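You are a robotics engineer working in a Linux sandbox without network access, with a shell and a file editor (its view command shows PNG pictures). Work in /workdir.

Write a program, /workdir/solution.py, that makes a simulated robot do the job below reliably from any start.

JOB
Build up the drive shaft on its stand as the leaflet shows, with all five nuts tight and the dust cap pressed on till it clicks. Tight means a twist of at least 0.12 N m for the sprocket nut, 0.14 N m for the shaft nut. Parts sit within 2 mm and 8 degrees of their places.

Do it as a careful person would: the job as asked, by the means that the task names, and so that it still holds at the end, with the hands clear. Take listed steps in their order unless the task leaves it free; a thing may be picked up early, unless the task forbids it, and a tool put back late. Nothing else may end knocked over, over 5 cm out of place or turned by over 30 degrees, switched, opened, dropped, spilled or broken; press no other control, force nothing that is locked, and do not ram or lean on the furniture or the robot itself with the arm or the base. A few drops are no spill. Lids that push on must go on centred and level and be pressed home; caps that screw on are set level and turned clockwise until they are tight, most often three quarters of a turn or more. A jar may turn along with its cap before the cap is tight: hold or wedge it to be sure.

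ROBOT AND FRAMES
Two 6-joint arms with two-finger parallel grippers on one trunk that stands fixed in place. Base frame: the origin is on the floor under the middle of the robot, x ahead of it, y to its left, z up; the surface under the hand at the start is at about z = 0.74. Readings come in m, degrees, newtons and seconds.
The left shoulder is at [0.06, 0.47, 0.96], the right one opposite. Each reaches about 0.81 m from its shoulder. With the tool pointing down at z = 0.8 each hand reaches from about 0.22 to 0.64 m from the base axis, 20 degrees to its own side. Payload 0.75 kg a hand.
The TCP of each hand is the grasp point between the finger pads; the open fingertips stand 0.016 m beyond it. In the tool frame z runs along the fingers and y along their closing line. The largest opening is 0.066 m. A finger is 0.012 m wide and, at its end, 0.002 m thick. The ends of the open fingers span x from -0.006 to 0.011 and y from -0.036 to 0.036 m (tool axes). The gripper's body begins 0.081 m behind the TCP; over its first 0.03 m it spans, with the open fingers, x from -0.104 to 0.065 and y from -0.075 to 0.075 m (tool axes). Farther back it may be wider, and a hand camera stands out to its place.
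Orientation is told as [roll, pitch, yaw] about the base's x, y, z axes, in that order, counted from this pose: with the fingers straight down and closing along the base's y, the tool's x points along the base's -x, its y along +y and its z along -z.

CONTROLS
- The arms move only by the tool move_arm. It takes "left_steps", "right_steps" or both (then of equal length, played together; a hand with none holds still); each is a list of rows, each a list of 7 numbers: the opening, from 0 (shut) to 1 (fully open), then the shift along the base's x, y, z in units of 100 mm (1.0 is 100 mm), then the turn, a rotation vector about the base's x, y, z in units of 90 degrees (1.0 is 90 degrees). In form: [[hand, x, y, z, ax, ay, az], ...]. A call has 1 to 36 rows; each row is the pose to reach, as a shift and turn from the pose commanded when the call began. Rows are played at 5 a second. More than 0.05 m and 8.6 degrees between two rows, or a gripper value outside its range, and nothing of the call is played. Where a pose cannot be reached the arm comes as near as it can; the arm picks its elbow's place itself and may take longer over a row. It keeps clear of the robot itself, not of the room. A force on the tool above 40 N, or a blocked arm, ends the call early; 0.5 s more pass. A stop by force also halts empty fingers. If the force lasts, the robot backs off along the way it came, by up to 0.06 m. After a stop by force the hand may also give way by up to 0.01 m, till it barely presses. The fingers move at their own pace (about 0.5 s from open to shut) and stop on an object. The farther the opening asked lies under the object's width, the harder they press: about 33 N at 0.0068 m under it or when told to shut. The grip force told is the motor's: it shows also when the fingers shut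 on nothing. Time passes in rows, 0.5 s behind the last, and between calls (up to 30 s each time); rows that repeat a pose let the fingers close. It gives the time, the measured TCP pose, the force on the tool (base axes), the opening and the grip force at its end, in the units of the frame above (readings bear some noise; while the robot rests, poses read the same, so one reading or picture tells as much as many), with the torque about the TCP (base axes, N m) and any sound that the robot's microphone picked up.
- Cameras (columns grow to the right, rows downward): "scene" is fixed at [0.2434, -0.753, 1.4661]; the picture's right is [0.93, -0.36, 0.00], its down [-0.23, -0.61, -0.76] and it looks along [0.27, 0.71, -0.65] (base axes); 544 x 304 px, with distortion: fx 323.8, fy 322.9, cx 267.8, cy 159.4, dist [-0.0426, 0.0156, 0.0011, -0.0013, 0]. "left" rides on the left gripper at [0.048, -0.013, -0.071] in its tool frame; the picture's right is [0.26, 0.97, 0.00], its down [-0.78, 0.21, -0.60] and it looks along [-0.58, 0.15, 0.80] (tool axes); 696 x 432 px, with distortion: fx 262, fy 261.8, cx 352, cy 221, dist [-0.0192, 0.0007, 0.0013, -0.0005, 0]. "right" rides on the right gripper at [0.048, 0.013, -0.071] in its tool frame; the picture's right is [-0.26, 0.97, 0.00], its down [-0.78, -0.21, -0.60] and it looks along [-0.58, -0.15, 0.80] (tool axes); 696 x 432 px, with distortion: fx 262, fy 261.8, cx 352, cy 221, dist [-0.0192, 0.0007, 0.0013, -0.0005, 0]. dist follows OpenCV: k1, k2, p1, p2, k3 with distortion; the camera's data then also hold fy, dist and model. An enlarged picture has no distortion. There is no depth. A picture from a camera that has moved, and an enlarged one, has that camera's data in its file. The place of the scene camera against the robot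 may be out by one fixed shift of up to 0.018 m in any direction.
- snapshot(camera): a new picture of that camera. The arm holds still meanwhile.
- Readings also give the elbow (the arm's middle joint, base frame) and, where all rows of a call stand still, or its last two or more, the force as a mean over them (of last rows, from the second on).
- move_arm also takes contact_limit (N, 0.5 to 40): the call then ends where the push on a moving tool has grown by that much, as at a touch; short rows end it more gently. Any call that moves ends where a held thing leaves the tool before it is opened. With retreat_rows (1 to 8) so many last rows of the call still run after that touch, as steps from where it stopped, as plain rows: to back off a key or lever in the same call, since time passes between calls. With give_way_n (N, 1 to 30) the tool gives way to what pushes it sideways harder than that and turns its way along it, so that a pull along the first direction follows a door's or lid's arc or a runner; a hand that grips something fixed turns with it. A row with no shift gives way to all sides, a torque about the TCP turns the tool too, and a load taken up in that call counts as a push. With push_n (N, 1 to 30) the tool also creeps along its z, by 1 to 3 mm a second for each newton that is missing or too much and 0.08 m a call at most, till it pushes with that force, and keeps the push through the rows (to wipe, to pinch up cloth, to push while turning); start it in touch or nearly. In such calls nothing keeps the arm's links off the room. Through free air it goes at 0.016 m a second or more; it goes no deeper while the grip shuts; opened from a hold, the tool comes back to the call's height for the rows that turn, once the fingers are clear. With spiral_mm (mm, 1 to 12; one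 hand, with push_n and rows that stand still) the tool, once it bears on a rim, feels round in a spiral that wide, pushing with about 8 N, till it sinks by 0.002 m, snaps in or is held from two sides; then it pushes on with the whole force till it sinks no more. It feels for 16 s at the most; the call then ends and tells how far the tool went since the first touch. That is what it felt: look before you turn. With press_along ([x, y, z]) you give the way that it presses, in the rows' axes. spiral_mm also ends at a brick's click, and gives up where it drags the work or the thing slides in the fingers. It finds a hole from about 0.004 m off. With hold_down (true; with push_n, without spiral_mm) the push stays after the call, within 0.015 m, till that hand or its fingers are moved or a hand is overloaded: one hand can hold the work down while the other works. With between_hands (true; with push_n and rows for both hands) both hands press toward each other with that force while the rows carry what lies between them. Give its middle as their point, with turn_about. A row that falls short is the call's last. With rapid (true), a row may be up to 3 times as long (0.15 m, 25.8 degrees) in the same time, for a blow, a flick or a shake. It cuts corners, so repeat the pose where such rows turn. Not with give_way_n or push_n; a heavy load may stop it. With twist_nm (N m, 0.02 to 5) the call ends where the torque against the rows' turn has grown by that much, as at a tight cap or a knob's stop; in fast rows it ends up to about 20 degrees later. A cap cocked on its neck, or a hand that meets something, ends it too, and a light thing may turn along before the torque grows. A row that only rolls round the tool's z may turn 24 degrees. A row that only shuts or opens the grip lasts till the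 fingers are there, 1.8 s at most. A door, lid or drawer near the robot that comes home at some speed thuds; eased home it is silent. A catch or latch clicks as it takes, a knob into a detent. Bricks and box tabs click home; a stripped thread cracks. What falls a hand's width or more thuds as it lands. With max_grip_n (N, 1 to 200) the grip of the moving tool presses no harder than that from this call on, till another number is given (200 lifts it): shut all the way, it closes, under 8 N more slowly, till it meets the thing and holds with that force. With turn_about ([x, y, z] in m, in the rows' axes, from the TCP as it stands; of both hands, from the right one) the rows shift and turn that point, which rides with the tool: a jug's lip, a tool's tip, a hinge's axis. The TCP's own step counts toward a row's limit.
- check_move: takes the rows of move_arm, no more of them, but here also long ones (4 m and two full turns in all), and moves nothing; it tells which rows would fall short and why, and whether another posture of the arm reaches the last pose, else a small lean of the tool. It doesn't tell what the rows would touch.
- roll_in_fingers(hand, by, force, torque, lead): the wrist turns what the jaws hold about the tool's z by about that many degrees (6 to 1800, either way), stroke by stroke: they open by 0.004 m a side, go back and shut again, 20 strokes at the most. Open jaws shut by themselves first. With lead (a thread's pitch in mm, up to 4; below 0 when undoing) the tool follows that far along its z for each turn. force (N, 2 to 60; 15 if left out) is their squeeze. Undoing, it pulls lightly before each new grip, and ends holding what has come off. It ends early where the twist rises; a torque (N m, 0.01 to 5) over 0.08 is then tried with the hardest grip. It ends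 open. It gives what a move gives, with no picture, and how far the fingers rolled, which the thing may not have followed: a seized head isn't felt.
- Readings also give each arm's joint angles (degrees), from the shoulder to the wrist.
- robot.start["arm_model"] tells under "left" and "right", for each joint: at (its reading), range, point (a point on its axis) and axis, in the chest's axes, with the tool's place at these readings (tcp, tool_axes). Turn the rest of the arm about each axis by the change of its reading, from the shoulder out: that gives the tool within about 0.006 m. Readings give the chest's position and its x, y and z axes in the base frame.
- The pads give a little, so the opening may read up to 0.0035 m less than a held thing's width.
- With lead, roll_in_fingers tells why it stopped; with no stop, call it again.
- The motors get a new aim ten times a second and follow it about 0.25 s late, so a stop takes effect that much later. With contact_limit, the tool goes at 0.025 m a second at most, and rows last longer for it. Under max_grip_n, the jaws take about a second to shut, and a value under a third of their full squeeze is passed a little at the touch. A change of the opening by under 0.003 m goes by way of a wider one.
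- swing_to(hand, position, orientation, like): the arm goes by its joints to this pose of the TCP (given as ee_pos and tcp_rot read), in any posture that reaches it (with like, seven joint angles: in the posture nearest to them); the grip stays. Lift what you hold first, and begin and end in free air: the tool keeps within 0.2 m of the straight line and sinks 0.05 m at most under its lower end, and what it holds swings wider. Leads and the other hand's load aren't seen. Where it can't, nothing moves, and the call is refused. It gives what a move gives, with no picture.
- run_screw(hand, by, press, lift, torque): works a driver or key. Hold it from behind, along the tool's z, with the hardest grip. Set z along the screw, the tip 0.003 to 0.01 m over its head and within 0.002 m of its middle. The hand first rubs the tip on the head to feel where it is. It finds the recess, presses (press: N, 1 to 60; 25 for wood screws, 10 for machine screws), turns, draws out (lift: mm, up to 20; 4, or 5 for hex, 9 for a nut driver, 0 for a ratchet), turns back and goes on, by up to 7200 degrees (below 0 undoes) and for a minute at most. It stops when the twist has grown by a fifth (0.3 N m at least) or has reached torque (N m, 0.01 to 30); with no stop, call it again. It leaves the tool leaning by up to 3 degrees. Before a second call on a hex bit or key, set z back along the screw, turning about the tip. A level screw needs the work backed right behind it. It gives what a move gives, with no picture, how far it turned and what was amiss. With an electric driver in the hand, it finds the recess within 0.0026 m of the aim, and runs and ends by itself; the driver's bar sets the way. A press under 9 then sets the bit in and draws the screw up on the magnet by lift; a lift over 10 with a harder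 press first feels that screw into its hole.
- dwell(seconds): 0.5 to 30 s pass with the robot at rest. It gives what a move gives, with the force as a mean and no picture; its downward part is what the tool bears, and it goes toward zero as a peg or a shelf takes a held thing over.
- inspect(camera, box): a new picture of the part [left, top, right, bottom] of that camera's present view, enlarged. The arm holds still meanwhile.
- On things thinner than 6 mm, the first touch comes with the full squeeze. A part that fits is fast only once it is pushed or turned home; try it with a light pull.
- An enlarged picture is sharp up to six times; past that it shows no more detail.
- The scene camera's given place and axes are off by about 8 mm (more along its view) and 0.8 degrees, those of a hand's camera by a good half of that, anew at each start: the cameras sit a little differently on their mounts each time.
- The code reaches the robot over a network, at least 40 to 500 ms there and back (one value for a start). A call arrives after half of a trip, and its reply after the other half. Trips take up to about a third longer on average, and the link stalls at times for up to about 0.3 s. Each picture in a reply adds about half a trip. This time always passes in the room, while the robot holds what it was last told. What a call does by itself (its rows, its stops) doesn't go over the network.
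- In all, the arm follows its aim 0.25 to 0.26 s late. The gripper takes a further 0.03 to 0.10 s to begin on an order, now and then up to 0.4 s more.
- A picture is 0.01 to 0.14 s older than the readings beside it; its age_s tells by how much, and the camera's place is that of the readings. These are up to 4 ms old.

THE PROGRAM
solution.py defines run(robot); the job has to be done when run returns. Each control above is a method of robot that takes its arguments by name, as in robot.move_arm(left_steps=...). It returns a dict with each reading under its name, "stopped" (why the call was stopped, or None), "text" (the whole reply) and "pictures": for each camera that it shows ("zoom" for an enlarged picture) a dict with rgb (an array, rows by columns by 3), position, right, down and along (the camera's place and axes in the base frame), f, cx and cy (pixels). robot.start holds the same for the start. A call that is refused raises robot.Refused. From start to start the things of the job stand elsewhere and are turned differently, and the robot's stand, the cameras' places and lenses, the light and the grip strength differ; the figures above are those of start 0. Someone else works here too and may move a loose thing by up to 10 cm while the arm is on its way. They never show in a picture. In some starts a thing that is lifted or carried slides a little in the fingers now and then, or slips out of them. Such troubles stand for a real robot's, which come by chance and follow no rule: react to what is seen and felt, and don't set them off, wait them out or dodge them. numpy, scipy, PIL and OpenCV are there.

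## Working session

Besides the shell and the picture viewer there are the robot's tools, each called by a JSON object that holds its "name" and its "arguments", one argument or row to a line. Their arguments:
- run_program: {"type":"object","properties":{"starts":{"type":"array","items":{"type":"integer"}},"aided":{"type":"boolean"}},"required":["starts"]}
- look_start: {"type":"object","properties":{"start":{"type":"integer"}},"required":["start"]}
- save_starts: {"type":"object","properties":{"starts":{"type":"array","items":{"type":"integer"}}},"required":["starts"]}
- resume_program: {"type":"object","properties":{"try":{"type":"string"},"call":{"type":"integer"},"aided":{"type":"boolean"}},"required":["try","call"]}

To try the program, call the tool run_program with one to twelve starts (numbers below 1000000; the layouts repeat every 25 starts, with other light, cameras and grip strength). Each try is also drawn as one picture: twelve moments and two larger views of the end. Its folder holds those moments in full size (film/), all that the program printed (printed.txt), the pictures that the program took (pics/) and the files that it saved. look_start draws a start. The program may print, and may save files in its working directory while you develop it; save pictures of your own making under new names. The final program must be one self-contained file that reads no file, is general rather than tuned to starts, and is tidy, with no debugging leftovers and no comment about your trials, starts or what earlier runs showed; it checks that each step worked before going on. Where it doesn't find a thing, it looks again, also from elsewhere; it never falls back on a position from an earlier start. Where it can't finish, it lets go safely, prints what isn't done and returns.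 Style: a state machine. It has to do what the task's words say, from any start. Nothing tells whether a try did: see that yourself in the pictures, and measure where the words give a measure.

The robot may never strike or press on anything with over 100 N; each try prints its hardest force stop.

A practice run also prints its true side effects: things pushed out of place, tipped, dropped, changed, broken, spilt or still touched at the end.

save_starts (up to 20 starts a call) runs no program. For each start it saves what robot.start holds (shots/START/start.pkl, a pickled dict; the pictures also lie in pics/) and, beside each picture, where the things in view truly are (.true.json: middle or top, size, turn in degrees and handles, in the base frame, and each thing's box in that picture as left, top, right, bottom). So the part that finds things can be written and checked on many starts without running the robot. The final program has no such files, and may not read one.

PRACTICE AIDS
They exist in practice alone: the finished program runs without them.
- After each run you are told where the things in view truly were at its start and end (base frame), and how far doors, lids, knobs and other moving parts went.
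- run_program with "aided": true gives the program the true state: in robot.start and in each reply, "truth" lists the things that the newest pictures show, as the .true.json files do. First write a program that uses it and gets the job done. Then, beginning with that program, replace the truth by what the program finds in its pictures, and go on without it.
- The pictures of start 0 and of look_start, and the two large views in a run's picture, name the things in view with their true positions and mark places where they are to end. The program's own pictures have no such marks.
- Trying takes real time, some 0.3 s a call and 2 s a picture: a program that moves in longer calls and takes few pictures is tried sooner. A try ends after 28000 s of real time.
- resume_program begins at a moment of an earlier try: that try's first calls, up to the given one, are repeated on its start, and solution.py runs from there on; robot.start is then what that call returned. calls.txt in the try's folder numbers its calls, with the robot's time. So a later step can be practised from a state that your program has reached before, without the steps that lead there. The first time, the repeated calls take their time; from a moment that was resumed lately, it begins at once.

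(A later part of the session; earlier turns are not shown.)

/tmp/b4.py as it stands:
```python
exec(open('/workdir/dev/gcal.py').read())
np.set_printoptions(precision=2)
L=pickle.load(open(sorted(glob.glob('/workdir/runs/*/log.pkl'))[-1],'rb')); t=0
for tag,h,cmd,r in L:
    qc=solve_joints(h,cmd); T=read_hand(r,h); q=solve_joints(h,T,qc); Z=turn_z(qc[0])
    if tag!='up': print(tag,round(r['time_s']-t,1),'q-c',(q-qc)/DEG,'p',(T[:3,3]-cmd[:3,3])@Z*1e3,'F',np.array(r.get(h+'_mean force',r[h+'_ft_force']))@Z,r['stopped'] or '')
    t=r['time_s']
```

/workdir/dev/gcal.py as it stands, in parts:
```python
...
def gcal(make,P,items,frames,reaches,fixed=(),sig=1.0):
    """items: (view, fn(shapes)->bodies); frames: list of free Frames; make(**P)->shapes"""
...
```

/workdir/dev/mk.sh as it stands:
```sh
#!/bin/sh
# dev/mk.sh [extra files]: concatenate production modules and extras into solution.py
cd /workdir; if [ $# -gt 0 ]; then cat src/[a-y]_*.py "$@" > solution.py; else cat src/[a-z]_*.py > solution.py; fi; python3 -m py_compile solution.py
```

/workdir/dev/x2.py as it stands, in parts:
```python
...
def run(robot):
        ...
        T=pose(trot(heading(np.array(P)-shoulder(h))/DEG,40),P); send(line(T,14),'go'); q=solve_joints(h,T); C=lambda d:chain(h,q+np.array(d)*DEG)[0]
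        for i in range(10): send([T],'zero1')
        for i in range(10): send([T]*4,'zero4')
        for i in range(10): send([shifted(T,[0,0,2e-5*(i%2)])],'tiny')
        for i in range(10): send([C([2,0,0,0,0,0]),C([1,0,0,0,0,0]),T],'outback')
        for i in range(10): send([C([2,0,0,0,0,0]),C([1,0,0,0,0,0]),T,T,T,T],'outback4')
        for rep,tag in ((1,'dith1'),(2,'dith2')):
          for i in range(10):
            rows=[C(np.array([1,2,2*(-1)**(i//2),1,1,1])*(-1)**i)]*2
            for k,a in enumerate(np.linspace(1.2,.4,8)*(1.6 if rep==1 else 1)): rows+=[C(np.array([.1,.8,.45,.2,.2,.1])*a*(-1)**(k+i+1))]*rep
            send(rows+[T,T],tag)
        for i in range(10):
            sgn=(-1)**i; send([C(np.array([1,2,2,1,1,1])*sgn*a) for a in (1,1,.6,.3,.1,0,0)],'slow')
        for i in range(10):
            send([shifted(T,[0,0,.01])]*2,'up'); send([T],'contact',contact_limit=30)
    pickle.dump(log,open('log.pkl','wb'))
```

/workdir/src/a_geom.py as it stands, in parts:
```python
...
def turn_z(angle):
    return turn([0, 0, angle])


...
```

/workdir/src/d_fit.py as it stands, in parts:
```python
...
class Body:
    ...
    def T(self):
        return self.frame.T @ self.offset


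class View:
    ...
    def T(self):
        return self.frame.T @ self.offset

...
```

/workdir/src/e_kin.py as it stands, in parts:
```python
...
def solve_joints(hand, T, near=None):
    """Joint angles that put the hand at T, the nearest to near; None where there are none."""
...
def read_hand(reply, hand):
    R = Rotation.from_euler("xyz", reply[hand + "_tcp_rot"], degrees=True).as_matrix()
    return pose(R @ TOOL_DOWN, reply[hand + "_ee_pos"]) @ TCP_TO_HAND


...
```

```bash
python3 /tmp/b4.py
```

```text
go 3.6 q-c [ 0.11 -0.39  0.65 -1.31  0.96  1.06] p [-5.58 -2.04 -2.96] F [-6.2  -0.62 -0.1 ] 
dwell 2.0 q-c [ 0.1  -0.29  0.48 -1.3   0.83  1.04] p [-4.46 -2.14 -2.43] F [-5.34 -0.26 -0.13] 
dwell 3.0 q-c [ 0.11 -0.28  0.48 -1.32  0.71  1.06] p [-4.13 -2.05 -2.31] F [-4.6  -0.06  0.11] 
dwell 5.9 q-c [ 0.15 -0.2   0.35 -1.5   0.76  1.23] p [-3.71 -2.15 -2.31] F [-3.72 -0.11  0.38] 
stair 1.5 q-c [-0.   -0.14  0.12 -1.6   0.58  1.12] p [-2.27 -3.95 -0.77] F [-0.53 -0.99  2.2 ] 
stair 1.3 q-c [ 0.08 -0.27  0.05 -1.7   0.43  1.27] p [-1.62 -3.35  1.47] F [-0.53 -0.99  1.2 ] 
stair 1.4 q-c [ 0.24 -0.34  0.4  -2.03  0.31  1.66] p [-2.67 -2.42 -0.08] F [ 2.4  -0.63  2.3 ] 
stair 1.3 q-c [ 0.12 -0.19  0.33 -1.74  0.18  1.59] p [-1.92 -3.01 -0.81] F [-2.77 -0.23  1.3 ] 
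stair 1.4 q-c [ 0.11 -0.28  0.22 -1.77  0.02  1.39] p [-1.04 -3.16  1.29] F [-1.01 -0.82  1.9 ] 
stair 1.3 q-c [ 0.3  -0.21  0.19 -1.95  0.23  1.46] p [-1.53 -1.73  0.29] F [-0.49 -0.7   2.7 ] 
stair 1.4 q-c [ 0.13 -0.19 -0.01 -1.46  0.14  1.21] p [-0.42 -2.25  1.76] F [-0.74 -0.51  1.  ] 
stair 1.4 q-c [ 0.25 -0.22  0.05 -2.07  0.17  1.72] p [-0.76 -2.56  1.57] F [ 0.31 -0.27  1.2 ] 
stair 1.3 q-c [ 0.39 -0.05  0.19 -1.59  0.5   1.62] p [-2.35  0.11 -1.94] F [1.67 1.63 1.9 ] 
stair 1.4 q-c [ 0.38  0.07  0.39 -1.68  0.43  1.74] p [-2.97 -0.18 -4.6 ] F [-0.8  -0.43  1.1 ] 
stair 1.4 q-c [ 0.26  0.23  0.37 -1.32  0.64  1.26] p [-3.48 -0.58 -6.6 ] F [-4.7   0.63 -2.  ] 
stair 1.3 q-c [ 0.42  0.43  0.37 -1.8   0.81  1.49] p [-3.93 -0.11 -9.  ] F [-3.99 -0.23 -1.6 ] 
stair 1.4 q-c [ 0.46  0.55  0.39 -1.63  0.72  1.47] p [ -3.65   0.81 -10.27] F [-2.95  0.37 -1.7 ] 
stair 1.4 q-c [ 0.58  0.69  0.51 -1.81  0.52  1.6 ] p [ -3.42   1.62 -12.15] F [ 1.38  0.12 -0.6 ] 
stair 1.3 q-c [ 0.56  0.82  0.31 -1.79  0.74  1.95] p [ -3.16   1.53 -12.56] F [ 4.57 -0.56 -0.6 ] 
stair 1.4 q-c [ 0.66  0.93  0.48 -1.87  0.81  2.08] p [ -3.98   2.38 -15.21] F [-1.99 -1.17 -2.4 ] 
stair 1.4 q-c [ 0.72  1.07  0.29 -1.77  0.72  2.03] p [ -2.78   3.25 -14.99] F [ 0.92 -0.08 -1.9 ] 
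stair 1.3 q-c [ 0.59  1.23  0.34 -1.64  0.45  1.84] p [ -2.02   2.31 -16.5 ] F [ 5.67 -0.34 -0.8 ] 
stair 1.4 q-c [ 0.64  1.32  0.31 -1.72  0.64  1.85] p [ -2.34   2.59 -17.66] F [-0.92  0.07 -3.4 ] 
stair 1.4 q-c [ 0.64  1.47  0.21 -1.65  0.62  1.64] p [ -1.74   2.75 -18.5 ] F [ 4.56  0.36 -2.  ] 
stair 1.4 q-c [ 0.59  1.36  0.47 -1.41  0.5   1.43] p [ -2.37   2.79 -19.15] F [ 5.18  0.21 -1.5 ] 
stair 1.4 q-c [ 0.51  1.27  0.57 -1.77  0.64  1.66] p [ -3.08   1.14 -19.23] F [ 4.92 -0.1  -1.8 ] 
stair 1.4 q-c [ 0.43  1.07  0.38 -2.25  0.48  1.89] p [ -2.07  -0.87 -15.28] F [ 7.27 -0.61  0.  ] 
stair 1.3 q-c [ 0.29  0.91  0.2  -2.14  0.38  1.7 ] p [ -1.24  -2.04 -11.97] F [ 3.38  0.12 -2.3 ] 
stair 1.4 q-c [ 0.37  0.73  0.08 -2.18  0.55  1.85] p [-1.41 -1.4  -9.52] F [ 1.21 -0.48 -1.4 ] 
stair 1.3 q-c [ 0.33  0.56 -0.02 -2.34  0.27  1.96] p [-0.36 -2.12 -6.31] F [4.18 0.18 0.4 ] 
stair 1.4 q-c [ 0.27  0.45 -0.05 -1.62  0.36  1.42] p [-0.6  -1.05 -5.19] F [-0.81  0.28 -1.2 ] 
stair 1.3 q-c [ 0.09  0.27  0.09 -1.58  0.14  1.11] p [-0.64 -2.89 -3.85] F [4.38 0.06 1.5 ] 
stair 1.4 q-c [ 0.29  0.12  0.06 -1.98  0.39  1.72] p [-1.33 -1.83 -2.57] F [ 0.31 -0.27  0.9 ] 
stair 1.4 q-c [ 0.2   0.02  0.3  -2.18  0.1   1.9 ] p [-1.49 -3.15 -2.66] F [ 1.57 -0.48  1.2 ] 
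stair 1.3 q-c [ 0.25 -0.17  0.27 -2.14  0.18  1.83] p [-1.67 -2.61 -0.57] F [ 0.71 -0.84  2.8 ] 
stair 1.4 q-c [ 0.41 -0.15  0.14 -2.02  0.03  1.64] p [-0.69 -0.65  0.53] F [-0.2   0.11  0.7 ] 
stair 1.6 q-c [ 0.26 -0.17  0.15 -1.59  0.17  1.37] p [-1.19 -1.21  0.26] F [-2.32  0.7   1.2 ] 
stair 1.3 q-c [ 0.24 -0.28  0.36 -1.74  0.12  1.66] p [-1.91 -1.82 -0.01] F [-2.42  0.15  0.5 ] 
stair 1.3 q-c [ 0.56  0.21  0.87 -1.69  0.63  1.95] p [ -5.43   1.65 -10.07] F [-4.87  0.49 -0.7 ] 
stair 1.4 q-c [ 0.59  0.67  0.6  -1.83  0.85  2.01] p [ -4.6    1.71 -13.49] F [-0.3  -0.09 -1.3 ] 
stair 1.4 q-c [ 0.58  1.16  0.3  -1.72  0.95  1.88] p [ -3.18   1.96 -16.72] F [ 0.11 -0.66 -2.6 ] 
stair 1.4 q-c [ 0.45  1.35  0.54 -1.62  0.77  1.48] p [ -3.13   0.88 -20.25] F [ 1.3   0.59 -2.7 ] 
stair 1.3 q-c [ 0.09  0.84  0.02 -1.81  0.63  1.43] p [ -1.32  -3.43 -10.47] F [-1.12  0.17 -2.4 ] 
stair 1.5 q-c [ 0.12  0.34 -0.17 -2.19  0.35  1.69] p [-0.13 -4.07 -3.05] F [ 3.14 -0.09  1.3 ] 
stair 1.5 q-c [ 0.17 -0.13 -0.08 -1.92  0.13  1.72] p [-0.09 -2.9   1.7 ] F [ 1.02 -0.75  1.7 ] 
stair 1.3 q-c [ 0.11 -0.05 -0.22 -1.86  0.48  1.32] p [-0.56 -3.5   1.09] F [-2.87 -0.77  0.1 ] 
dwell 2.0 q-c [ 0.12 -0.03 -0.22 -1.87  0.56  1.33] p [-0.78 -3.39  0.68] F [-2.47 -0.03  0.56] 
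dwell 3.9 q-c [ 0.14  0.07 -0.28 -1.88  0.62  1.36] p [-0.7  -3.19 -0.04] F [-2.57  0.01  0.42] 
dwell 11.0 q-c [ 0.13  0.09 -0.06 -1.72  0.47  1.24] p [-1.18 -2.86 -1.55] F [-1.31 -0.11  0.84] 
go 4.0 q-c [ -0.04   0.22  -1.34 -18.36   2.43  18.75] p [ 2.07 -2.62  0.74] F [ 5.66  0.06 -1.4 ] 
dwell 1.9 q-c [ -0.05   0.16  -1.27 -17.78   2.4   18.  ] p [ 1.72 -2.54  0.74] F [ 5.12 -0.33 -1.76] 
dwell 3.0 q-c [ -0.02   0.12  -1.22 -18.34   2.4   18.59] p [ 1.46 -2.43  0.74] F [ 4.42 -0.5  -1.86] 
dwell 6.0 q-c [  0.01  -0.01  -1.14 -18.41   2.45  18.68] p [ 0.98 -2.3   1.04] F [ 3.6  -0.67 -1.74] 
stair 1.4 q-c [  0.    -0.15  -1.15 -23.24   2.21  23.47] p [ 2.19 -2.78  2.76] F [ 5.1  -0.17 -1.7 ] 
stair 1.5 q-c [  0.11  -0.33  -0.86 -28.28   1.9   28.81] p [ 1.53 -2.31  3.14] F [ 3.59  0.41 -0.9 ] 
stair 1.4 q-c [  0.15  -0.53  -0.9  -28.59   1.91  29.05] p [ 2.23 -2.32  4.71] F [ 3.34 -0.34 -0.1 ] 
stair 1.4 q-c [  0.2   -0.62  -1.03 -27.     2.21  27.25] p [ 2.52 -2.58  5.41] F [ 3.27 -0.16 -0.7 ] 
stair 1.5 q-c [  0.24  -0.77  -0.88 -31.21   2.04  31.86] p [ 2.51 -2.86  6.14] F [0.88 0.22 1.4 ] 
stair 1.4 q-c [  0.24  -0.86  -0.76 -28.67   1.79  28.98] p [ 2.42 -2.36  6.45] F [ 1.81 -0.29  0.7 ] 
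stair 1.5 q-c [  0.18  -1.03  -0.79 -26.69   2.03  26.87] p [ 2.21 -3.13  7.11] F [2.16 0.79 0.7 ] 
stair 1.3 q-c [  0.14  -1.19  -0.68 -23.69   1.75  24.15] p [ 2.44 -2.7   8.  ] F [ 0.79 -0.14  1.3 ] 
stair 1.4 q-c [  0.38  -0.97  -0.54 -22.72   2.15  23.32] p [-0.26 -1.34  4.94] F [ 0.25  0.2  -0.4 ] 
stair 1.4 q-c [  0.46  -0.82  -0.39 -20.58   2.26  21.35] p [-2.07 -0.41  2.81] F [-1.51 -0.24  0.4 ] 
stair 1.4 q-c [  0.52  -0.69  -0.33 -22.47   2.48  23.13] p [-3.3  -0.43  1.27] F [-0.64  0.29  0.1 ] 
stair 1.6 q-c [  0.54  -0.58  -0.13 -28.03   2.29  28.56] p [-4.13 -0.67 -0.03] F [-0.33 -0.55 -0.1 ] 
stair 1.5 q-c [  0.61  -0.46  -0.17 -26.58   2.33  27.26] p [-4.29  0.19 -0.77] F [-2.74 -0.4  -0.5 ] 
stair 1.4 q-c [  0.61  -0.38  -0.37 -29.13   2.44  29.66] p [-3.22 -0.09 -0.39] F [-1.46 -0.67 -0.6 ] 
stair 1.5 q-c [  0.63  -0.16  -0.41 -31.3    2.44  31.87] p [-3.2   0.05 -1.55] F [-1.36 -0.63 -1.6 ] 
stair 1.5 q-c [  0.45  -0.08  -0.54 -28.04   2.57  28.26] p [-3.01 -0.73 -1.83] F [ 0.01 -0.85 -0.9 ] 
stair 1.3 q-c [  0.35   0.    -0.47 -30.46   2.13  30.71] p [-2.39 -0.57 -1.86] F [ 2.28 -0.07 -2.1 ] 
stair 1.3 q-c [  0.35  -0.09  -0.37 -29.95   2.38  30.31] p [-3.63 -0.71 -2.39] F [ 0.51 -2.38 -2.8 ] 
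stair 1.5 q-c [  0.3   -0.23  -0.24 -27.9    2.38  28.18] p [-4.45 -0.59 -2.39] F [ 0.63 -1.04 -3.1 ] 
stair 1.4 q-c [  0.03  -0.11  -0.14 -31.53   1.98  31.64] p [-4.18 -1.68 -2.88] F [ 1.58 -0.44 -1.7 ] 
stair 1.4 q-c [  0.18  -0.    -0.28 -28.06   2.23  28.24] p [-4.19 -0.67 -3.54] F [ 0.69 -1.45 -1.2 ] 
stair 1.5 q-c [ -0.     0.01  -0.14 -35.72   2.02  35.89] p [-4.53 -1.58 -3.97] F [ 1.43 -0.6  -2.2 ] 
stair 1.3 q-c [ -0.11  -0.16  -0.28 -39.37   1.93  39.2 ] p [-2.89 -2.52 -1.56] F [ 1.3  -1.09 -2.3 ] 
stair 1.4 q-c [ -0.23  -0.33  -0.48 -29.86   1.79  29.87] p [-1.09 -3.    0.93] F [ 1.49 -0.48 -0.5 ] 
stair 1.4 q-c [ -0.14  -0.39  -0.61 -34.37   2.02  34.24] p [-0.53 -3.4   1.75] F [ 2.47 -1.06 -1.5 ] 
stair 1.4 q-c [ -0.16  -0.58  -0.66 -34.1    2.04  33.77] p [ 0.14 -3.85  3.39] F [ 1.88 -0.12 -0.8 ] 
stair 1.3 q-c [ -0.27  -0.77  -0.53 -37.62   1.78  37.09] p [ 0.42 -4.55  4.62] F [ 1.06  0.31 -0.1 ] 
stair 1.4 q-c [ -0.05  -0.86  -0.63 -33.67   2.05  33.5 ] p [ 0.53 -3.65  5.18] F [-0.49 -0.94  0.4 ] 
stair 1.5 q-c [ -0.15  -0.97  -0.7  -32.09   1.97  31.75] p [ 1.45 -4.31  6.47] F [0.98 0.81 0.3 ] 
stair 1.3 q-c [ -0.06  -1.    -0.7  -33.43   1.89  33.36] p [ 1.86 -3.95  6.93] F [-0.31 -0.87  0.8 ] 
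stair 1.4 q-c [  0.11  -1.1   -0.56 -38.15   1.91  38.18] p [ 1.32 -3.68  6.97] F [1.19 1.09 0.9 ] 
stair 1.4 q-c [  0.05  -1.03  -0.39 -34.93   1.77  34.82] p [ 0.34 -3.71  5.75] F [-1.5  -1.42  0.9 ] 
stair 1.4 q-c [  0.03  -0.97  -0.56 -33.58   1.71  33.19] p [ 1.55 -3.94  6.37] F [0.95 0.89 1.9 ] 
stair 1.3 q-c [ -0.    -0.95  -0.38 -33.15   1.42  32.88] p [ 1.04 -3.79  5.76] F [-0.57  0.96  1.4 ] 
stair 1.4 q-c [  0.46  -0.37   0.06 -34.08   1.94  33.83] p [-4.62 -0.89 -1.56] F [-0.92 -1.53 -1.9 ] 
stair 1.7 q-c [  0.62   0.03  -0.23 -40.21   2.3   40.29] p [-4.09 -0.1  -3.38] F [ 0.61 -0.19 -0.4 ] 
stair 1.4 q-c [  0.5    0.18  -0.25 -40.38   2.5   40.53] p [-4.82 -0.22 -4.95] F [ 0.65 -0.82 -2.  ] 
stair 1.4 q-c [  0.28   0.26  -0.22 -42.68   2.42  42.34] p [-5.13 -0.43 -5.94] F [ 0.62 -1.26 -2.  ] 
stair 1.4 q-c [  0.05  -0.2   -0.8  -36.43   1.94  36.04] p [ 0.67 -1.69  1.75] F [ 3.84 -1.26 -1.1 ] 
stair 1.6 q-c [  0.31  -0.65  -0.75 -43.57   1.84  43.5 ] p [ 1.86 -1.26  5.17] F [ 1.22 -0.38  0.1 ] 
stair 1.3 q-c [  0.49  -0.88  -0.68 -37.99   1.58  38.06] p [ 2.55 -0.2   6.78] F [0.65 0.25 0.6 ] 
stair 1.4 q-c [  0.4   -0.96  -0.72 -30.34   1.66  29.99] p [ 2.73 -1.32  7.18] F [0.29 0.64 1.  ] 
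dwell 1.9 q-c [  0.38  -0.95  -0.64 -28.44   1.64  28.39] p [ 2.13 -1.18  6.66] F [0.4  0.61 1.07] 
dwell 4.0 q-c [  0.52  -0.95  -0.53 -32.87   1.72  32.93] p [ 1.36 -0.95  6.05] F [0.15 0.52 0.84] 
dwell 11.0 q-c [  0.58  -0.9   -0.43 -31.57   1.86  31.69] p [ 0.09 -0.64  4.8 ] F [-0.27  0.49  0.56] 
go 3.8 q-c [ 0.06  0.38 -0.38 -0.53  0.47 -0.01] p [ 0.21 -1.63 -0.21] F [-3.32  0.05 -3.1 ] 
go 3.8 q-c [-0.5  -0.36  0.45  1.93  0.04 -2.  ] p [-2.03 -0.62  0.41] F [-0.01  0.5   2.3 ] 
dwell 2.0 q-c [-0.58 -0.34  0.43  2.28 -0.07 -2.18] p [-1.64 -0.57  0.53] F [-0.13  0.06  1.91] 
dwell 2.9 q-c [-0.57 -0.29  0.52  2.28 -0.2  -2.17] p [-1.58 -0.49 -0.27] F [-0.81 -0.06  1.91] 
dwell 6.0 q-c [-0.55 -0.19  0.51  2.26 -0.19 -2.14] p [-1.49 -0.32 -1.29] F [-1.16 -0.03  1.38] 
stair 1.3 q-c [-0.6  -0.25  0.43  2.21 -0.19 -2.22] p [-1.18 -0.96  0.03] F [-2.33 -0.67 -0.5 ] 
stair 1.4 q-c [-0.6  -0.29  0.36  1.96 -0.25 -2.09] p [-0.8  -1.54  1.03] F [-0.73 -0.83  2.  ] 
stair 1.4 q-c [-0.46 -0.28  0.31  1.85 -0.07 -1.81] p [-1.1  -0.37  0.88] F [-1.68  0.23  0.5 ] 
stair 1.4 q-c [-0.52 -0.48  0.3   1.67 -0.11 -1.79] p [-1.   -1.43  3.18] F [ 1.96 -0.19  2.  ] 
stair 1.3 q-c [-0.65 -0.28  0.09  2.05 -0.16 -2.  ] p [ 0.12 -1.79  2.75] F [0.51 0.87 2.3 ] 
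stair 1.4 q-c [-0.58 -0.4   0.5   1.95 -0.21 -2.08] p [-1.47 -1.27  1.05] F [1.62 0.17 2.5 ] 
stair 1.4 q-c [-0.76 -0.51  0.4   2.38 -0.05 -2.37] p [-1.52 -2.09  2.69] F [0.5 1.  1.4] 
stair 1.4 q-c [-0.46 -0.49  0.42  1.72  0.23 -1.65] p [-2.48 -0.44  1.66] F [-3.    0.49  1.2 ] 
stair 1.4 q-c [-0.33 -0.33  0.59  1.99  0.36 -1.69] p [-3.57  1.51 -1.52] F [-4.42 -0.08  1.  ] 
stair 1.4 q-c [-0.34 -0.17  0.73  2.22  0.32 -1.82] p [-4.02  2.02 -4.09] F [-2.22 -0.48  0.7 ] 
stair 1.4 q-c [-0.34 -0.05  0.48  2.28  0.6  -1.8 ] p [-3.79  2.16 -4.25] F [-5.68  0.2  -0.6 ] 
stair 1.5 q-c [-0.24  0.11  0.6   2.11  0.6  -1.94] p [-4.23  2.72 -6.75] F [-3.68 -0.29 -0.7 ] 
stair 1.4 q-c [-0.35  0.24  0.78  2.31  0.15 -2.14] p [-3.52  1.99 -8.49] F [-1.08  0.04 -1.2 ] 
stair 1.4 q-c [-0.37  0.4   0.83  2.34  0.39 -2.19] p [ -4.41   1.81 -11.13] F [ 0.01  0.36 -0.9 ] 
stair 1.4 q-c [-0.42  0.55  0.23  2.63  0.91 -2.52] p [-3.37  2.11 -9.42] F [-1.62 -0.19 -1.4 ] 
stair 1.3 q-c [-0.33  0.64  0.33  2.79  0.97 -2.51] p [ -3.88   3.39 -11.36] F [-3.37 -0.42 -2.6 ] 
stair 1.4 q-c [-0.29  0.78  0.25  2.1   0.34 -1.9 ] p [ -1.59   2.04 -10.88] F [ 3.8 -0.   0. ] 
stair 1.4 q-c [-0.23  0.88  0.48  2.29  0.37 -1.92] p [ -2.49   3.12 -13.65] F [4.94 0.06 0.1 ] 
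stair 1.4 q-c [-0.31  1.03  0.49  2.47  0.17 -2.29] p [ -1.77   2.61 -14.87] F [ 4.15 -0.35 -1.1 ] 
stair 1.3 q-c [-0.49  1.12  0.43  2.77  0.69 -2.5 ] p [ -2.95   1.53 -16.69] F [ 5.09  0.47 -1.4 ] 
stair 1.4 q-c [-0.54  1.16  0.64  3.05  0.49 -2.76] p [ -3.08   1.55 -18.25] F [ 4.87 -0.7  -1.3 ] 
stair 1.4 q-c [-0.57  1.25  0.54  2.92  0.54 -2.75] p [ -2.72   0.93 -18.61] F [ 2.79 -0.71 -1.9 ] 
stair 1.4 q-c [-0.7   1.11  0.27  2.77  0.3  -2.88] p [ -1.13  -0.89 -14.45] F [ 9.41  0.4  -0.2 ] 
stair 1.6 q-c [-0.58  0.82  0.59  2.11  0.21 -2.29] p [ -2.33  -1.14 -13.6 ] F [ 3.77 -0.19 -2.1 ] 
stair 1.4 q-c [-0.74  0.68  0.46  2.63 -0.06 -2.5 ] p [ -1.17  -1.53 -10.48] F [ 7.83 -0.86  0.4 ] 
stair 1.3 q-c [-0.73  0.5   0.57  2.49  0.27 -2.47] p [ -2.7   -1.74 -10.09] F [-0.38 -0.71 -1.9 ] 
stair 1.4 q-c [-0.53  0.35  0.43  1.94  0.09 -1.88] p [-1.76 -0.88 -7.11] F [ 1.45  0.32 -1.2 ] 
stair 1.4 q-c [-0.62  0.15  0.34  2.19  0.54 -2.05] p [-2.82 -1.16 -5.33] F [-3.66  0.9  -2.  ] 
stair 1.3 q-c [-0.59  0.07  0.07  2.48  0.25 -2.64] p [-0.91 -0.2  -1.73] F [-0.72  0.03  0.2 ] 
stair 1.5 q-c [-0.67 -0.06 -0.05  2.29  0.65 -2.61] p [-1.72 -1.47 -0.37] F [-3.5  -0.92  0.3 ] 
stair 1.4 q-c [-0.65 -0.16  0.09  2.3   0.35 -2.52] p [-1.42 -1.15  0.34] F [ 2.21 -0.37  1.3 ] 
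stair 1.4 q-c [-0.59 -0.36  0.15  2.32  0.24 -2.56] p [-1.36 -0.51  2.24] F [-1.4  -0.22  0.6 ] 
stair 1.4 q-c [-0.7  -0.45  0.14  2.19  0.18 -2.61] p [-1.2  -1.99  3.41] F [1.88 0.36 2.9 ] 
stair 1.3 q-c [-0.75 -0.62  0.35  2.44  0.09 -2.74] p [-1.78 -1.83  3.86] F [1.79 0.91 2.8 ] 
stair 1.4 q-c [-0.49 -0.14  0.92  2.84  0.35 -2.61] p [-4.81  1.83 -5.97] F [-1.75  0.65 -0.4 ] 
stair 1.3 q-c [-0.59  0.33  1.23  2.99  0.1  -2.8 ] p [ -4.96   1.01 -12.72] F [-2.75  0.97 -2.1 ] 
stair 1.5 q-c [-0.65  0.83  0.89  2.9   0.23 -3.04] p [ -3.54   0.02 -15.95] F [ 3.63 -0.22 -1.7 ] 
stair 1.3 q-c [-0.69  1.19  1.02  3.33  0.33 -3.19] p [ -3.81   0.52 -21.13] F [ 0.72 -0.01 -4.1 ] 
stair 1.4 q-c [-0.74  0.72  0.42  2.81  0.3  -2.87] p [ -1.98  -1.12 -11.47] F [ 0.25 -1.39 -1.8 ] 
stair 1.3 q-c [-0.73  0.11  0.09  2.61  0.24 -2.67] p [-0.94 -1.35 -2.34] F [ 0.6   0.68 -0.4 ] 
stair 1.4 q-c [-0.28 -0.31  0.06  1.73  0.46 -1.75] p [-1.7   1.3   1.76] F [2.51 0.4  2.6 ] 
stair 1.3 q-c [-0.51 -0.62  0.41  1.9   0.11 -2.14] p [-2.14 -0.66  3.35] F [1.7  0.11 3.8 ] 
dwell 2.0 q-c [-0.51 -0.58  0.43  1.91  0.15 -2.14] p [-2.3  -0.68  2.63] F [ 0.98 -0.27  2.7 ] 
dwell 4.0 q-c [-0.5  -0.51  0.47  1.89  0.23 -2.11] p [-2.74 -0.52  1.4 ] F [ 0.4  -0.06  1.9 ] 
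dwell 11.0 q-c [-0.49 -0.33  0.55  2.05  0.19 -2.22] p [-2.86 -0.06 -0.82] F [-0.28  0.07  1.39] 
go 4.2 q-c [ -0.27  -0.78  -0.34  31.86   2.43 -32.87] p [-2.63  2.04  2.17] F [ 5.84  1.49 -1.6 ] 
dwell 1.9 q-c [ -0.26  -0.8   -0.29  31.98   2.38 -32.6 ] p [-2.85  2.04  2.07] F [ 5.27  0.23 -1.57] 
dwell 3.0 q-c [ -0.35  -0.85  -0.12  40.27   2.18 -40.88] p [-2.99  1.82  2.2 ] F [ 5.    0.25 -1.22] 
dwell 6.0 q-c [ -0.34  -0.93  -0.03  36.61   2.2  -37.13] p [-3.73  1.64  1.99] F [ 3.91  0.38 -1.22] 
stair 1.4 q-c [ -0.4   -1.06  -0.12  44.83   1.91 -45.51] p [-1.58  1.51  4.44] F [ 1.76  0.38 -0.4 ] 
stair 1.4 q-c [ -0.61  -1.24  -0.24  45.34   2.05 -45.98] p [-0.57  0.96  6.22] F [ 2.08 -0.72  1.2 ] 
stair 1.4 q-c [ -0.74  -1.39  -0.05  45.73   1.84 -46.25] p [-0.98  0.05  6.57] F [ 2.53 -0.68  0.3 ] 
stair 1.4 q-c [ -0.9   -1.56  -0.03  46.89   1.66 -47.73] p [-0.19 -1.    8.03] F [ 2.08 -0.19 -0.1 ] 
stair 1.3 q-c [ -0.81  -1.68   0.12  44.79   1.81 -45.49] p [-1.32  0.3   7.71] F [ 0.16 -0.93  1.  ] 
stair 1.4 q-c [ -0.64  -1.7    0.31  45.72   1.26 -46.  ] p [-1.25  0.41  7.73] F [ 1.14 -1.98  0.8 ] 
stair 1.4 q-c [ -0.71  -1.65   0.53  44.91   1.   -45.34] p [-2.16 -0.4   6.69] F [ 1.23 -1.48  1.4 ] 
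stair 1.4 q-c [ -0.57  -1.59   0.51  45.4    0.79 -45.81] p [-1.51  0.41  6.87] F [-0.79 -0.86  0.6 ] 
stair 1.5 q-c [ -0.5   -1.42   0.7   48.02   1.08 -48.19] p [-3.8   1.5   4.34] F [0.39 0.16 0.  ] 
stair 1.4 q-c [ -0.34  -1.27   0.86  46.77   1.18 -46.95] p [-5.73  2.28  2.1 ] F [ 0.58  1.17 -0.1 ] 
stair 1.4 q-c [ -0.27  -1.1    0.98  45.64   1.04 -45.75] p [-6.86  1.84  0.38] F [ 0.17  1.23 -0.2 ] 
stair 1.3 q-c [ -0.2   -0.94   1.14  47.17   1.06 -47.29] p [-8.42  2.04 -1.67] F [ 0.52  1.3  -1.8 ] 
stair 1.4 q-c [ -0.46  -0.83   1.04  50.01   1.44 -50.23] p [-8.66  1.13 -2.42] F [ 0.52  2.38 -1.3 ] 
stair 1.4 q-c [ -0.45  -0.97   0.94  44.27   1.93 -44.38] p [-9.15  1.75 -2.09] F [ 0.06  2.34 -2.2 ] 
stair 1.3 q-c [ -0.29  -0.83   0.95  45.18   1.74 -45.23] p [-9.18  1.91 -2.94] F [-0.19  0.61 -1.2 ] 
stair 1.4 q-c [ -0.1   -0.8    1.    42.01   1.58 -41.81] p [-9.47  2.19 -3.4 ] F [-0.42  1.13 -1.1 ] 
stair 1.4 q-c [ -0.01  -0.92   1.01  46.22   1.69 -45.99] p [-9.48  2.88 -2.86] F [-0.06  1.52 -1.3 ] 
stair 1.3 q-c [  0.19  -0.91   1.1   50.55   1.46 -50.23] p [-9.68  3.26 -3.14] F [ 0.69  2.09 -2.6 ] 
stair 1.4 q-c [  0.22  -1.13   1.13  55.83   1.69 -55.67] p [-9.92  3.84 -2.23] F [ 0.62  1.91 -1.7 ] 
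stair 1.4 q-c [ -0.14  -1.25   0.94  51.59   2.27 -51.6 ] p [-9.74  2.55 -1.46] F [-0.15  1.87 -1.2 ] 
stair 1.4 q-c [ -0.09  -1.09   0.79  49.94   2.49 -49.79] p [-9.66  3.   -2.33] F [ 0.22  1.73 -2.7 ] 
stair 1.4 q-c [  0.01  -1.19   0.8   44.1    2.5  -43.99] p [-9.9   2.89 -2.07] F [-0.49  2.42 -2.5 ] 
stair 1.3 q-c [ -0.22  -1.37   0.59  49.12   2.59 -49.14] p [-8.08  2.33  0.54] F [ 1.08  0.88 -1.  ] 
stair 1.3 q-c [ -0.31  -1.5    0.46  50.62   2.28 -50.82] p [-6.14  1.33  2.95] F [-0.54  0.84 -1.9 ] 
stair 1.4 q-c [ -0.45  -1.66   0.29  52.17   2.22 -52.43] p [-4.39  0.77  5.33] F [ 2.33  0.51 -1.  ] 
stair 1.4 q-c [ -0.6   -1.86   0.15  49.92   2.71 -50.32] p [-3.98  1.54  6.83] F [ 0.02 -0.22 -0.6 ] 
stair 1.5 q-c [ -0.48  -2.04   0.21  49.79   2.26 -49.77] p [-3.05  1.49  8.49] F [ 1.41 -1.62  1.8 ] 
stair 1.3 q-c [ -0.37  -2.09   0.35  50.24   1.83 -50.39] p [-2.89  1.48  8.79] F [ 1.38 -0.86  1.2 ] 
stair 1.4 q-c [ -0.34  -2.16   0.46  48.76   1.59 -49.24] p [-2.91  1.34  9.07] F [ 0.08 -1.43  1.3 ] 
stair 1.3 q-c [ -0.33  -2.     0.39  48.98   1.44 -49.41] p [-2.24  1.41  8.71] F [ 0.39 -0.37  0.8 ] 
stair 1.4 q-c [ -0.44  -2.04   0.36  46.89   1.47 -46.89] p [-1.91  1.12  9.15] F [ 0.26 -0.97  0.5 ] 
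stair 1.4 q-c [ -0.43  -2.03   0.44  45.88   1.45 -45.88] p [-2.29  1.53  8.75] F [ 1.11 -1.52  1.5 ] 
stair 1.4 q-c [ -0.32  -2.14   0.63  47.82   1.08 -48.07] p [-2.42  1.72  9.08] F [ 1.26 -1.69  0.7 ] 
stair 1.3 q-c [ -0.47  -2.02   0.62  48.94   0.91 -48.86] p [-1.96  0.83  8.78] F [ 0.22 -0.52  1.9 ] 
stair 1.4 q-c [ -0.16  -1.59   1.16  46.01   1.44 -46.03] p [-8.36  2.7   1.65] F [-2.16  1.07 -0.5 ] 
stair 1.3 q-c [  0.01  -1.05   1.2   50.94   1.64 -50.76] p [-10.29   3.21  -2.83] F [-0.67  1.87 -1.5 ] 
stair 1.4 q-c [  0.23  -1.12   1.19  58.64   1.77 -58.13] p [-10.55   3.8   -2.86] F [ 0.2   1.95 -0.8 ] 
stair 2.2 q-c [  0.11  -1.01   0.93  45.66   2.11 -45.58] p [-10.36   2.09  -3.59] F [-0.15  1.33 -2.7 ] 
stair 1.4 q-c [ -0.19  -1.47   0.4   47.29   1.65 -47.24] p [-4.67  0.27  4.01] F [ 1.54 -0.15 -0.5 ] 
stair 1.4 q-c [ -0.65  -1.99   0.35  50.02   1.78 -50.42] p [-3.1  -0.89  8.13] F [ 1.   -0.17  0.3 ] 
stair 1.3 q-c [ -0.5   -1.9    0.51  45.48   1.51 -45.69] p [-3.44  0.58  7.19] F [ 1.03 -1.48  2.  ] 
stair 1.3 q-c [ -0.59  -1.96   0.67  44.07   1.1  -44.55] p [-3.03  0.23  7.63] F [ 0.91 -0.69  0.4 ] 
dwell 2.0 q-c [ -0.59  -1.94   0.74  43.73   1.11 -44.2 ] p [-3.6   0.23  7.11] F [ 0.63 -0.99  0.56] 
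dwell 4.0 q-c [ -0.57  -1.92   0.86  46.18   1.12 -46.72] p [-4.37  0.55  6.4 ] F [ 0.29 -0.72  0.56] 
dwell 11.0 q-c [ -0.51  -1.76   1.01  48.58   1.02 -49.07] p [-5.39  0.84  4.77] F [-0.24 -0.54  0.51] 
go 4.0 q-c [-0.54 -1.1   0.7   0.75  0.31 -0.92] p [-5.47 -0.12  1.48] F [-4.17  0.27 -3.1 ] 
```

```bash
cd /workdir; sed -i 's/np.array(\[1,2,2\*(-1)\*\*(i\/\/2),1,1,1\])\*(-1)\*\*i)\]\*2/np.array([1,1.2,.8*(-1)**(i\/\/2),1,1,1])*(-1)**i)]*2+[T]/; s/(1.6 if rep==1 else 1)/(1.3 if rep==1 else 1)/; s/np.array(\[1,2,2,1,1,1\])\*sgn/np.array([1,1.5,1,1,1,1])*sgn/' dev/x2.py; dev/mk.sh dev/x2.py
cat > /tmp/b4.py <<'E'
exec(open('/workdir/dev/gcal.py').read())
np.set_printoptions(precision=1)
L=pickle.load(open(sorted(glob.glob('/workdir/runs/*/'))[-1]+'log.pkl','rb')); G={}
for tag,h,cmd,r in L:
    qc=solve_joints(h,cmd); T=read_hand(r,h); Z=turn_z(qc[0])
    G.setdefault(tag,[]).append(np.r_[(T[:3,3]-cmd[:3,3])@Z*1e3,np.array(r.get(h+'_mean force',r[h+'_ft_force']))@Z,r['time_s']])
for k,v in G.items():
    v=np.array(v); print(k,round(np.mean(np.diff(v[:,-1])),1) if len(v)>1 else ''); print(v.T[:4])
E
```

```text
(no output)
```

{"name": "run_program", "arguments": {
  "starts": [1]
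}}

```text
start 1: the program ran to its end; ended at 197 s after 101 calls; force stops 0; side effects: none; picture: runs/011_start1/film.png
truly, at the start (base frame, m): ball bearing middle [0.644, 0.163, 0.752], turned 20.0 degrees; short spacer middle [0.638, 0.247, 0.752], turned -53.0 degrees; red disc hub middle [0.545, 0.261, 0.762], turned -66.0 degrees; brake disc middle [0.584, 0.44, 0.758], turned 42.0 degrees; clamp plate middle [0.282, 0.149, 0.754], turned -166.0 degrees; long spacer middle [0.319, 0.237, 0.762], turned 161.0 degrees; ball bearing middle [0.338, 0.345, 0.757], turned -149.0 degrees; short spacer middle [0.446, 0.25, 0.757], turned 123.0 degrees; blue sprocket hub middle [0.607, -0.052, 0.762], turned 102.0 degrees; chain sprocket middle [0.591, -0.239, 0.758], turned 54.0 degrees; shaft washer middle [0.34, -0.059, 0.76], turned -99.0 degrees; sprocket nut middle [0.641, 0.06, 0.752], turned 99.0 degrees; sprocket nut middle [0.379, 0.11, 0.763], turned -96.0 degrees; sprocket nut middle [0.447, -0.129, 0.763], turned -73.0 degrees; sprocket nut middle [0.389, 0.012, 0.763], turned 102.0 degrees; shaft nut middle [0.283, -0.149, 0.751], turned 35.0 degrees
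truly, at the end (base frame, m): ball bearing middle [0.644, 0.163, 0.752], turned 20.0 degrees; short spacer middle [0.638, 0.247, 0.752], turned -53.0 degrees; red disc hub middle [0.545, 0.261, 0.762], turned -66.0 degrees; brake disc middle [0.584, 0.44, 0.758], turned 42.0 degrees; clamp plate middle [0.282, 0.149, 0.754], turned -166.0 degrees; long spacer middle [0.319, 0.237, 0.762], turned 161.0 degrees; ball bearing middle [0.338, 0.345, 0.757], turned -149.0 degrees; short spacer middle [0.446, 0.25, 0.757], turned 123.0 degrees; blue sprocket hub middle [0.607, -0.052, 0.762], turned 102.0 degrees; chain sprocket middle [0.591, -0.239, 0.758], turned 54.0 degrees; shaft washer middle [0.34, -0.059, 0.76], turned -99.0 degrees; sprocket nut middle [0.641, 0.06, 0.752], turned 99.0 degrees; sprocket nut middle [0.379, 0.11, 0.763], turned -96.0 degrees; sprocket nut middle [0.447, -0.129, 0.763], turned -73.0 degrees; sprocket nut middle [0.389, 0.012, 0.763], turned 102.0 degrees; shaft nut middle [0.283, -0.149, 0.751], turned 35.0 degrees
```

```bash
python3 /tmp/b4.py
```

```text
go 
[[-5. ]
 [-1.4]
 [-5.5]
 [-6.5]]
zero1 0.9
[[-4.5 -4.3 -4.3 -4.  -3.9 -3.8 -3.6 -3.5 -3.4 -3.3]
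 [-1.5 -1.5 -1.4 -1.4 -1.3 -1.4 -1.2 -1.3 -1.2 -1.2]
 [-5.3 -5.2 -5.1 -5.  -4.9 -4.8 -4.7 -4.6 -4.6 -4.5]
 [-7.  -6.4 -6.3 -5.8 -5.5 -5.5 -5.1 -4.8 -4.7 -4.5]]
zero4 1.5
[[-3.2 -3.1 -3.  -2.9 -2.8 -2.8 -2.7 -2.6 -2.4 -2.4]
 [-1.2 -1.  -1.  -1.  -0.9 -0.9 -0.9 -0.9 -0.9 -0.9]
 [-4.5 -4.6 -4.6 -4.6 -4.6 -4.7 -4.7 -4.7 -4.8 -4.8]
 [-4.1 -3.8 -3.4 -3.2 -2.9 -2.6 -2.8 -2.5 -2.4 -2.3]]
tiny 0.9
[[-2.3 -2.3 -2.3 -2.2 -2.2 -2.2 -2.2 -2.1 -2.1 -2.1]
 [-0.8 -0.8 -0.8 -0.7 -0.7 -0.7 -0.7 -0.7 -0.7 -0.7]
 [-4.9 -4.9 -5.  -5.  -5.  -5.1 -5.1 -5.1 -5.2 -5.2]
 [-2.3 -2.2 -1.7 -1.8 -1.8 -1.9 -1.8 -1.8 -1.3 -1.2]]
outback 1.4
[[-1.4 -1.2 -1.8 -1.9 -1.3 -2.  -1.5 -1.5 -1.8 -1.1]
 [ 0.8  0.7  0.1  1.3  0.3  0.4  0.2  0.1 -0.2  0.3]
 [-4.8 -4.8 -5.4 -5.4 -4.9 -5.5 -5.2 -5.3 -5.6 -5.4]
 [ 2.3  1.  -0.2 -1.5 -4.4 -4.1 -1.3  2.8 -2.8  0.2]]
outback4 1.9
[[-1.3 -1.3 -2.2 -2.2 -2.  -1.9 -2.1 -1.9 -1.9 -1.9]
 [ 0.1  0.3  0.4  1.1  1.  -0.   1.9  1.6 -0.4  0.1]
 [-5.8 -5.8 -6.7 -6.6 -6.5 -6.4 -6.2 -6.1 -6.3 -6.3]
 [-2.1  2.4 -2.2 -2.6 -1.4 -2.1 -2.1 -2.8 -1.   0.4]]
dith1 3.4
[[ -1.5  -2.1  -2.7  -1.   -2.3  -1.5  -1.1  -1.6  -1.5  -1.7]
 [  1.1  -1.2   0.2  -0.2   0.1   0.4  -1.3  -0.2  -0.1   1.1]
 [ -9.6  -8.7 -11.9  -8.9 -11.6  -8.8 -10.8  -9.  -11.4  -9. ]
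 [  3.2  -1.9  -3.8   2.   -0.4  -2.4   5.9  -2.4  -2.9  -2.3]]
dith2 4.9
[[ -1.9  -2.3  -2.3  -1.7  -1.7  -1.3  -1.8  -1.3  -2.   -0.2]
 [  0.9   0.3  -0.2  -0.3  -0.3  -0.    0.3   1.4  -0.2  -0. ]
 [-11.  -11.7 -10.5 -10.3 -10.1  -9.5  -9.4 -10.9  -9.6  -8.4]
 [  3.3  -3.4   1.7   0.8   1.8  -1.4  -1.6   1.    0.1   5.7]]
slow 2.1
[[ -2.9  -0.7  -3.1  -0.8  -2.4  -0.1  -2.4   0.2  -2.8  -0.9]
 [  2.   -2.6   1.7  -2.1   2.7  -1.3   2.3  -1.4   1.7  -2.6]
 [-18.5  -3.3 -18.4   0.1 -18.2   0.8 -17.4  -0.2 -19.5  -0.8]
 [ -0.8   3.    3.7   0.3   3.5   0.3  -0.8   0.7   4.4  -4.2]]
up 2.3
[[ -3.1  -2.9  -2.5  -2.8  -2.4  -2.8  -2.5  -2.7  -2.8  -2.8]
 [ -2.4  -2.3  -2.2  -2.1  -1.9  -1.7  -1.6  -1.4  -1.6  -1.5]
 [ -9.1  -9.7  -8.8  -9.2  -8.9  -9.7  -9.7 -10.5 -10.2 -10.8]
 [ -5.1  -5.4  -6.   -5.4  -5.   -4.4  -5.6  -4.9  -4.7  -3.7]]
contact 2.3
[[-1.1 -0.7 -1.1 -0.7 -0.8 -0.6 -0.7 -0.7 -0.4 -0.9]
 [-2.1 -2.2 -2.  -2.2 -1.8 -1.9 -1.5 -1.4 -1.4 -1.3]
 [-0.3  0.3 -0.3 -0.  -0.2 -0.2 -0.9 -1.2 -0.4 -1.6]
 [ 1.1  0.9  1.5  0.3  0.6  1.3  1.   1.5  1.6  2. ]]
```

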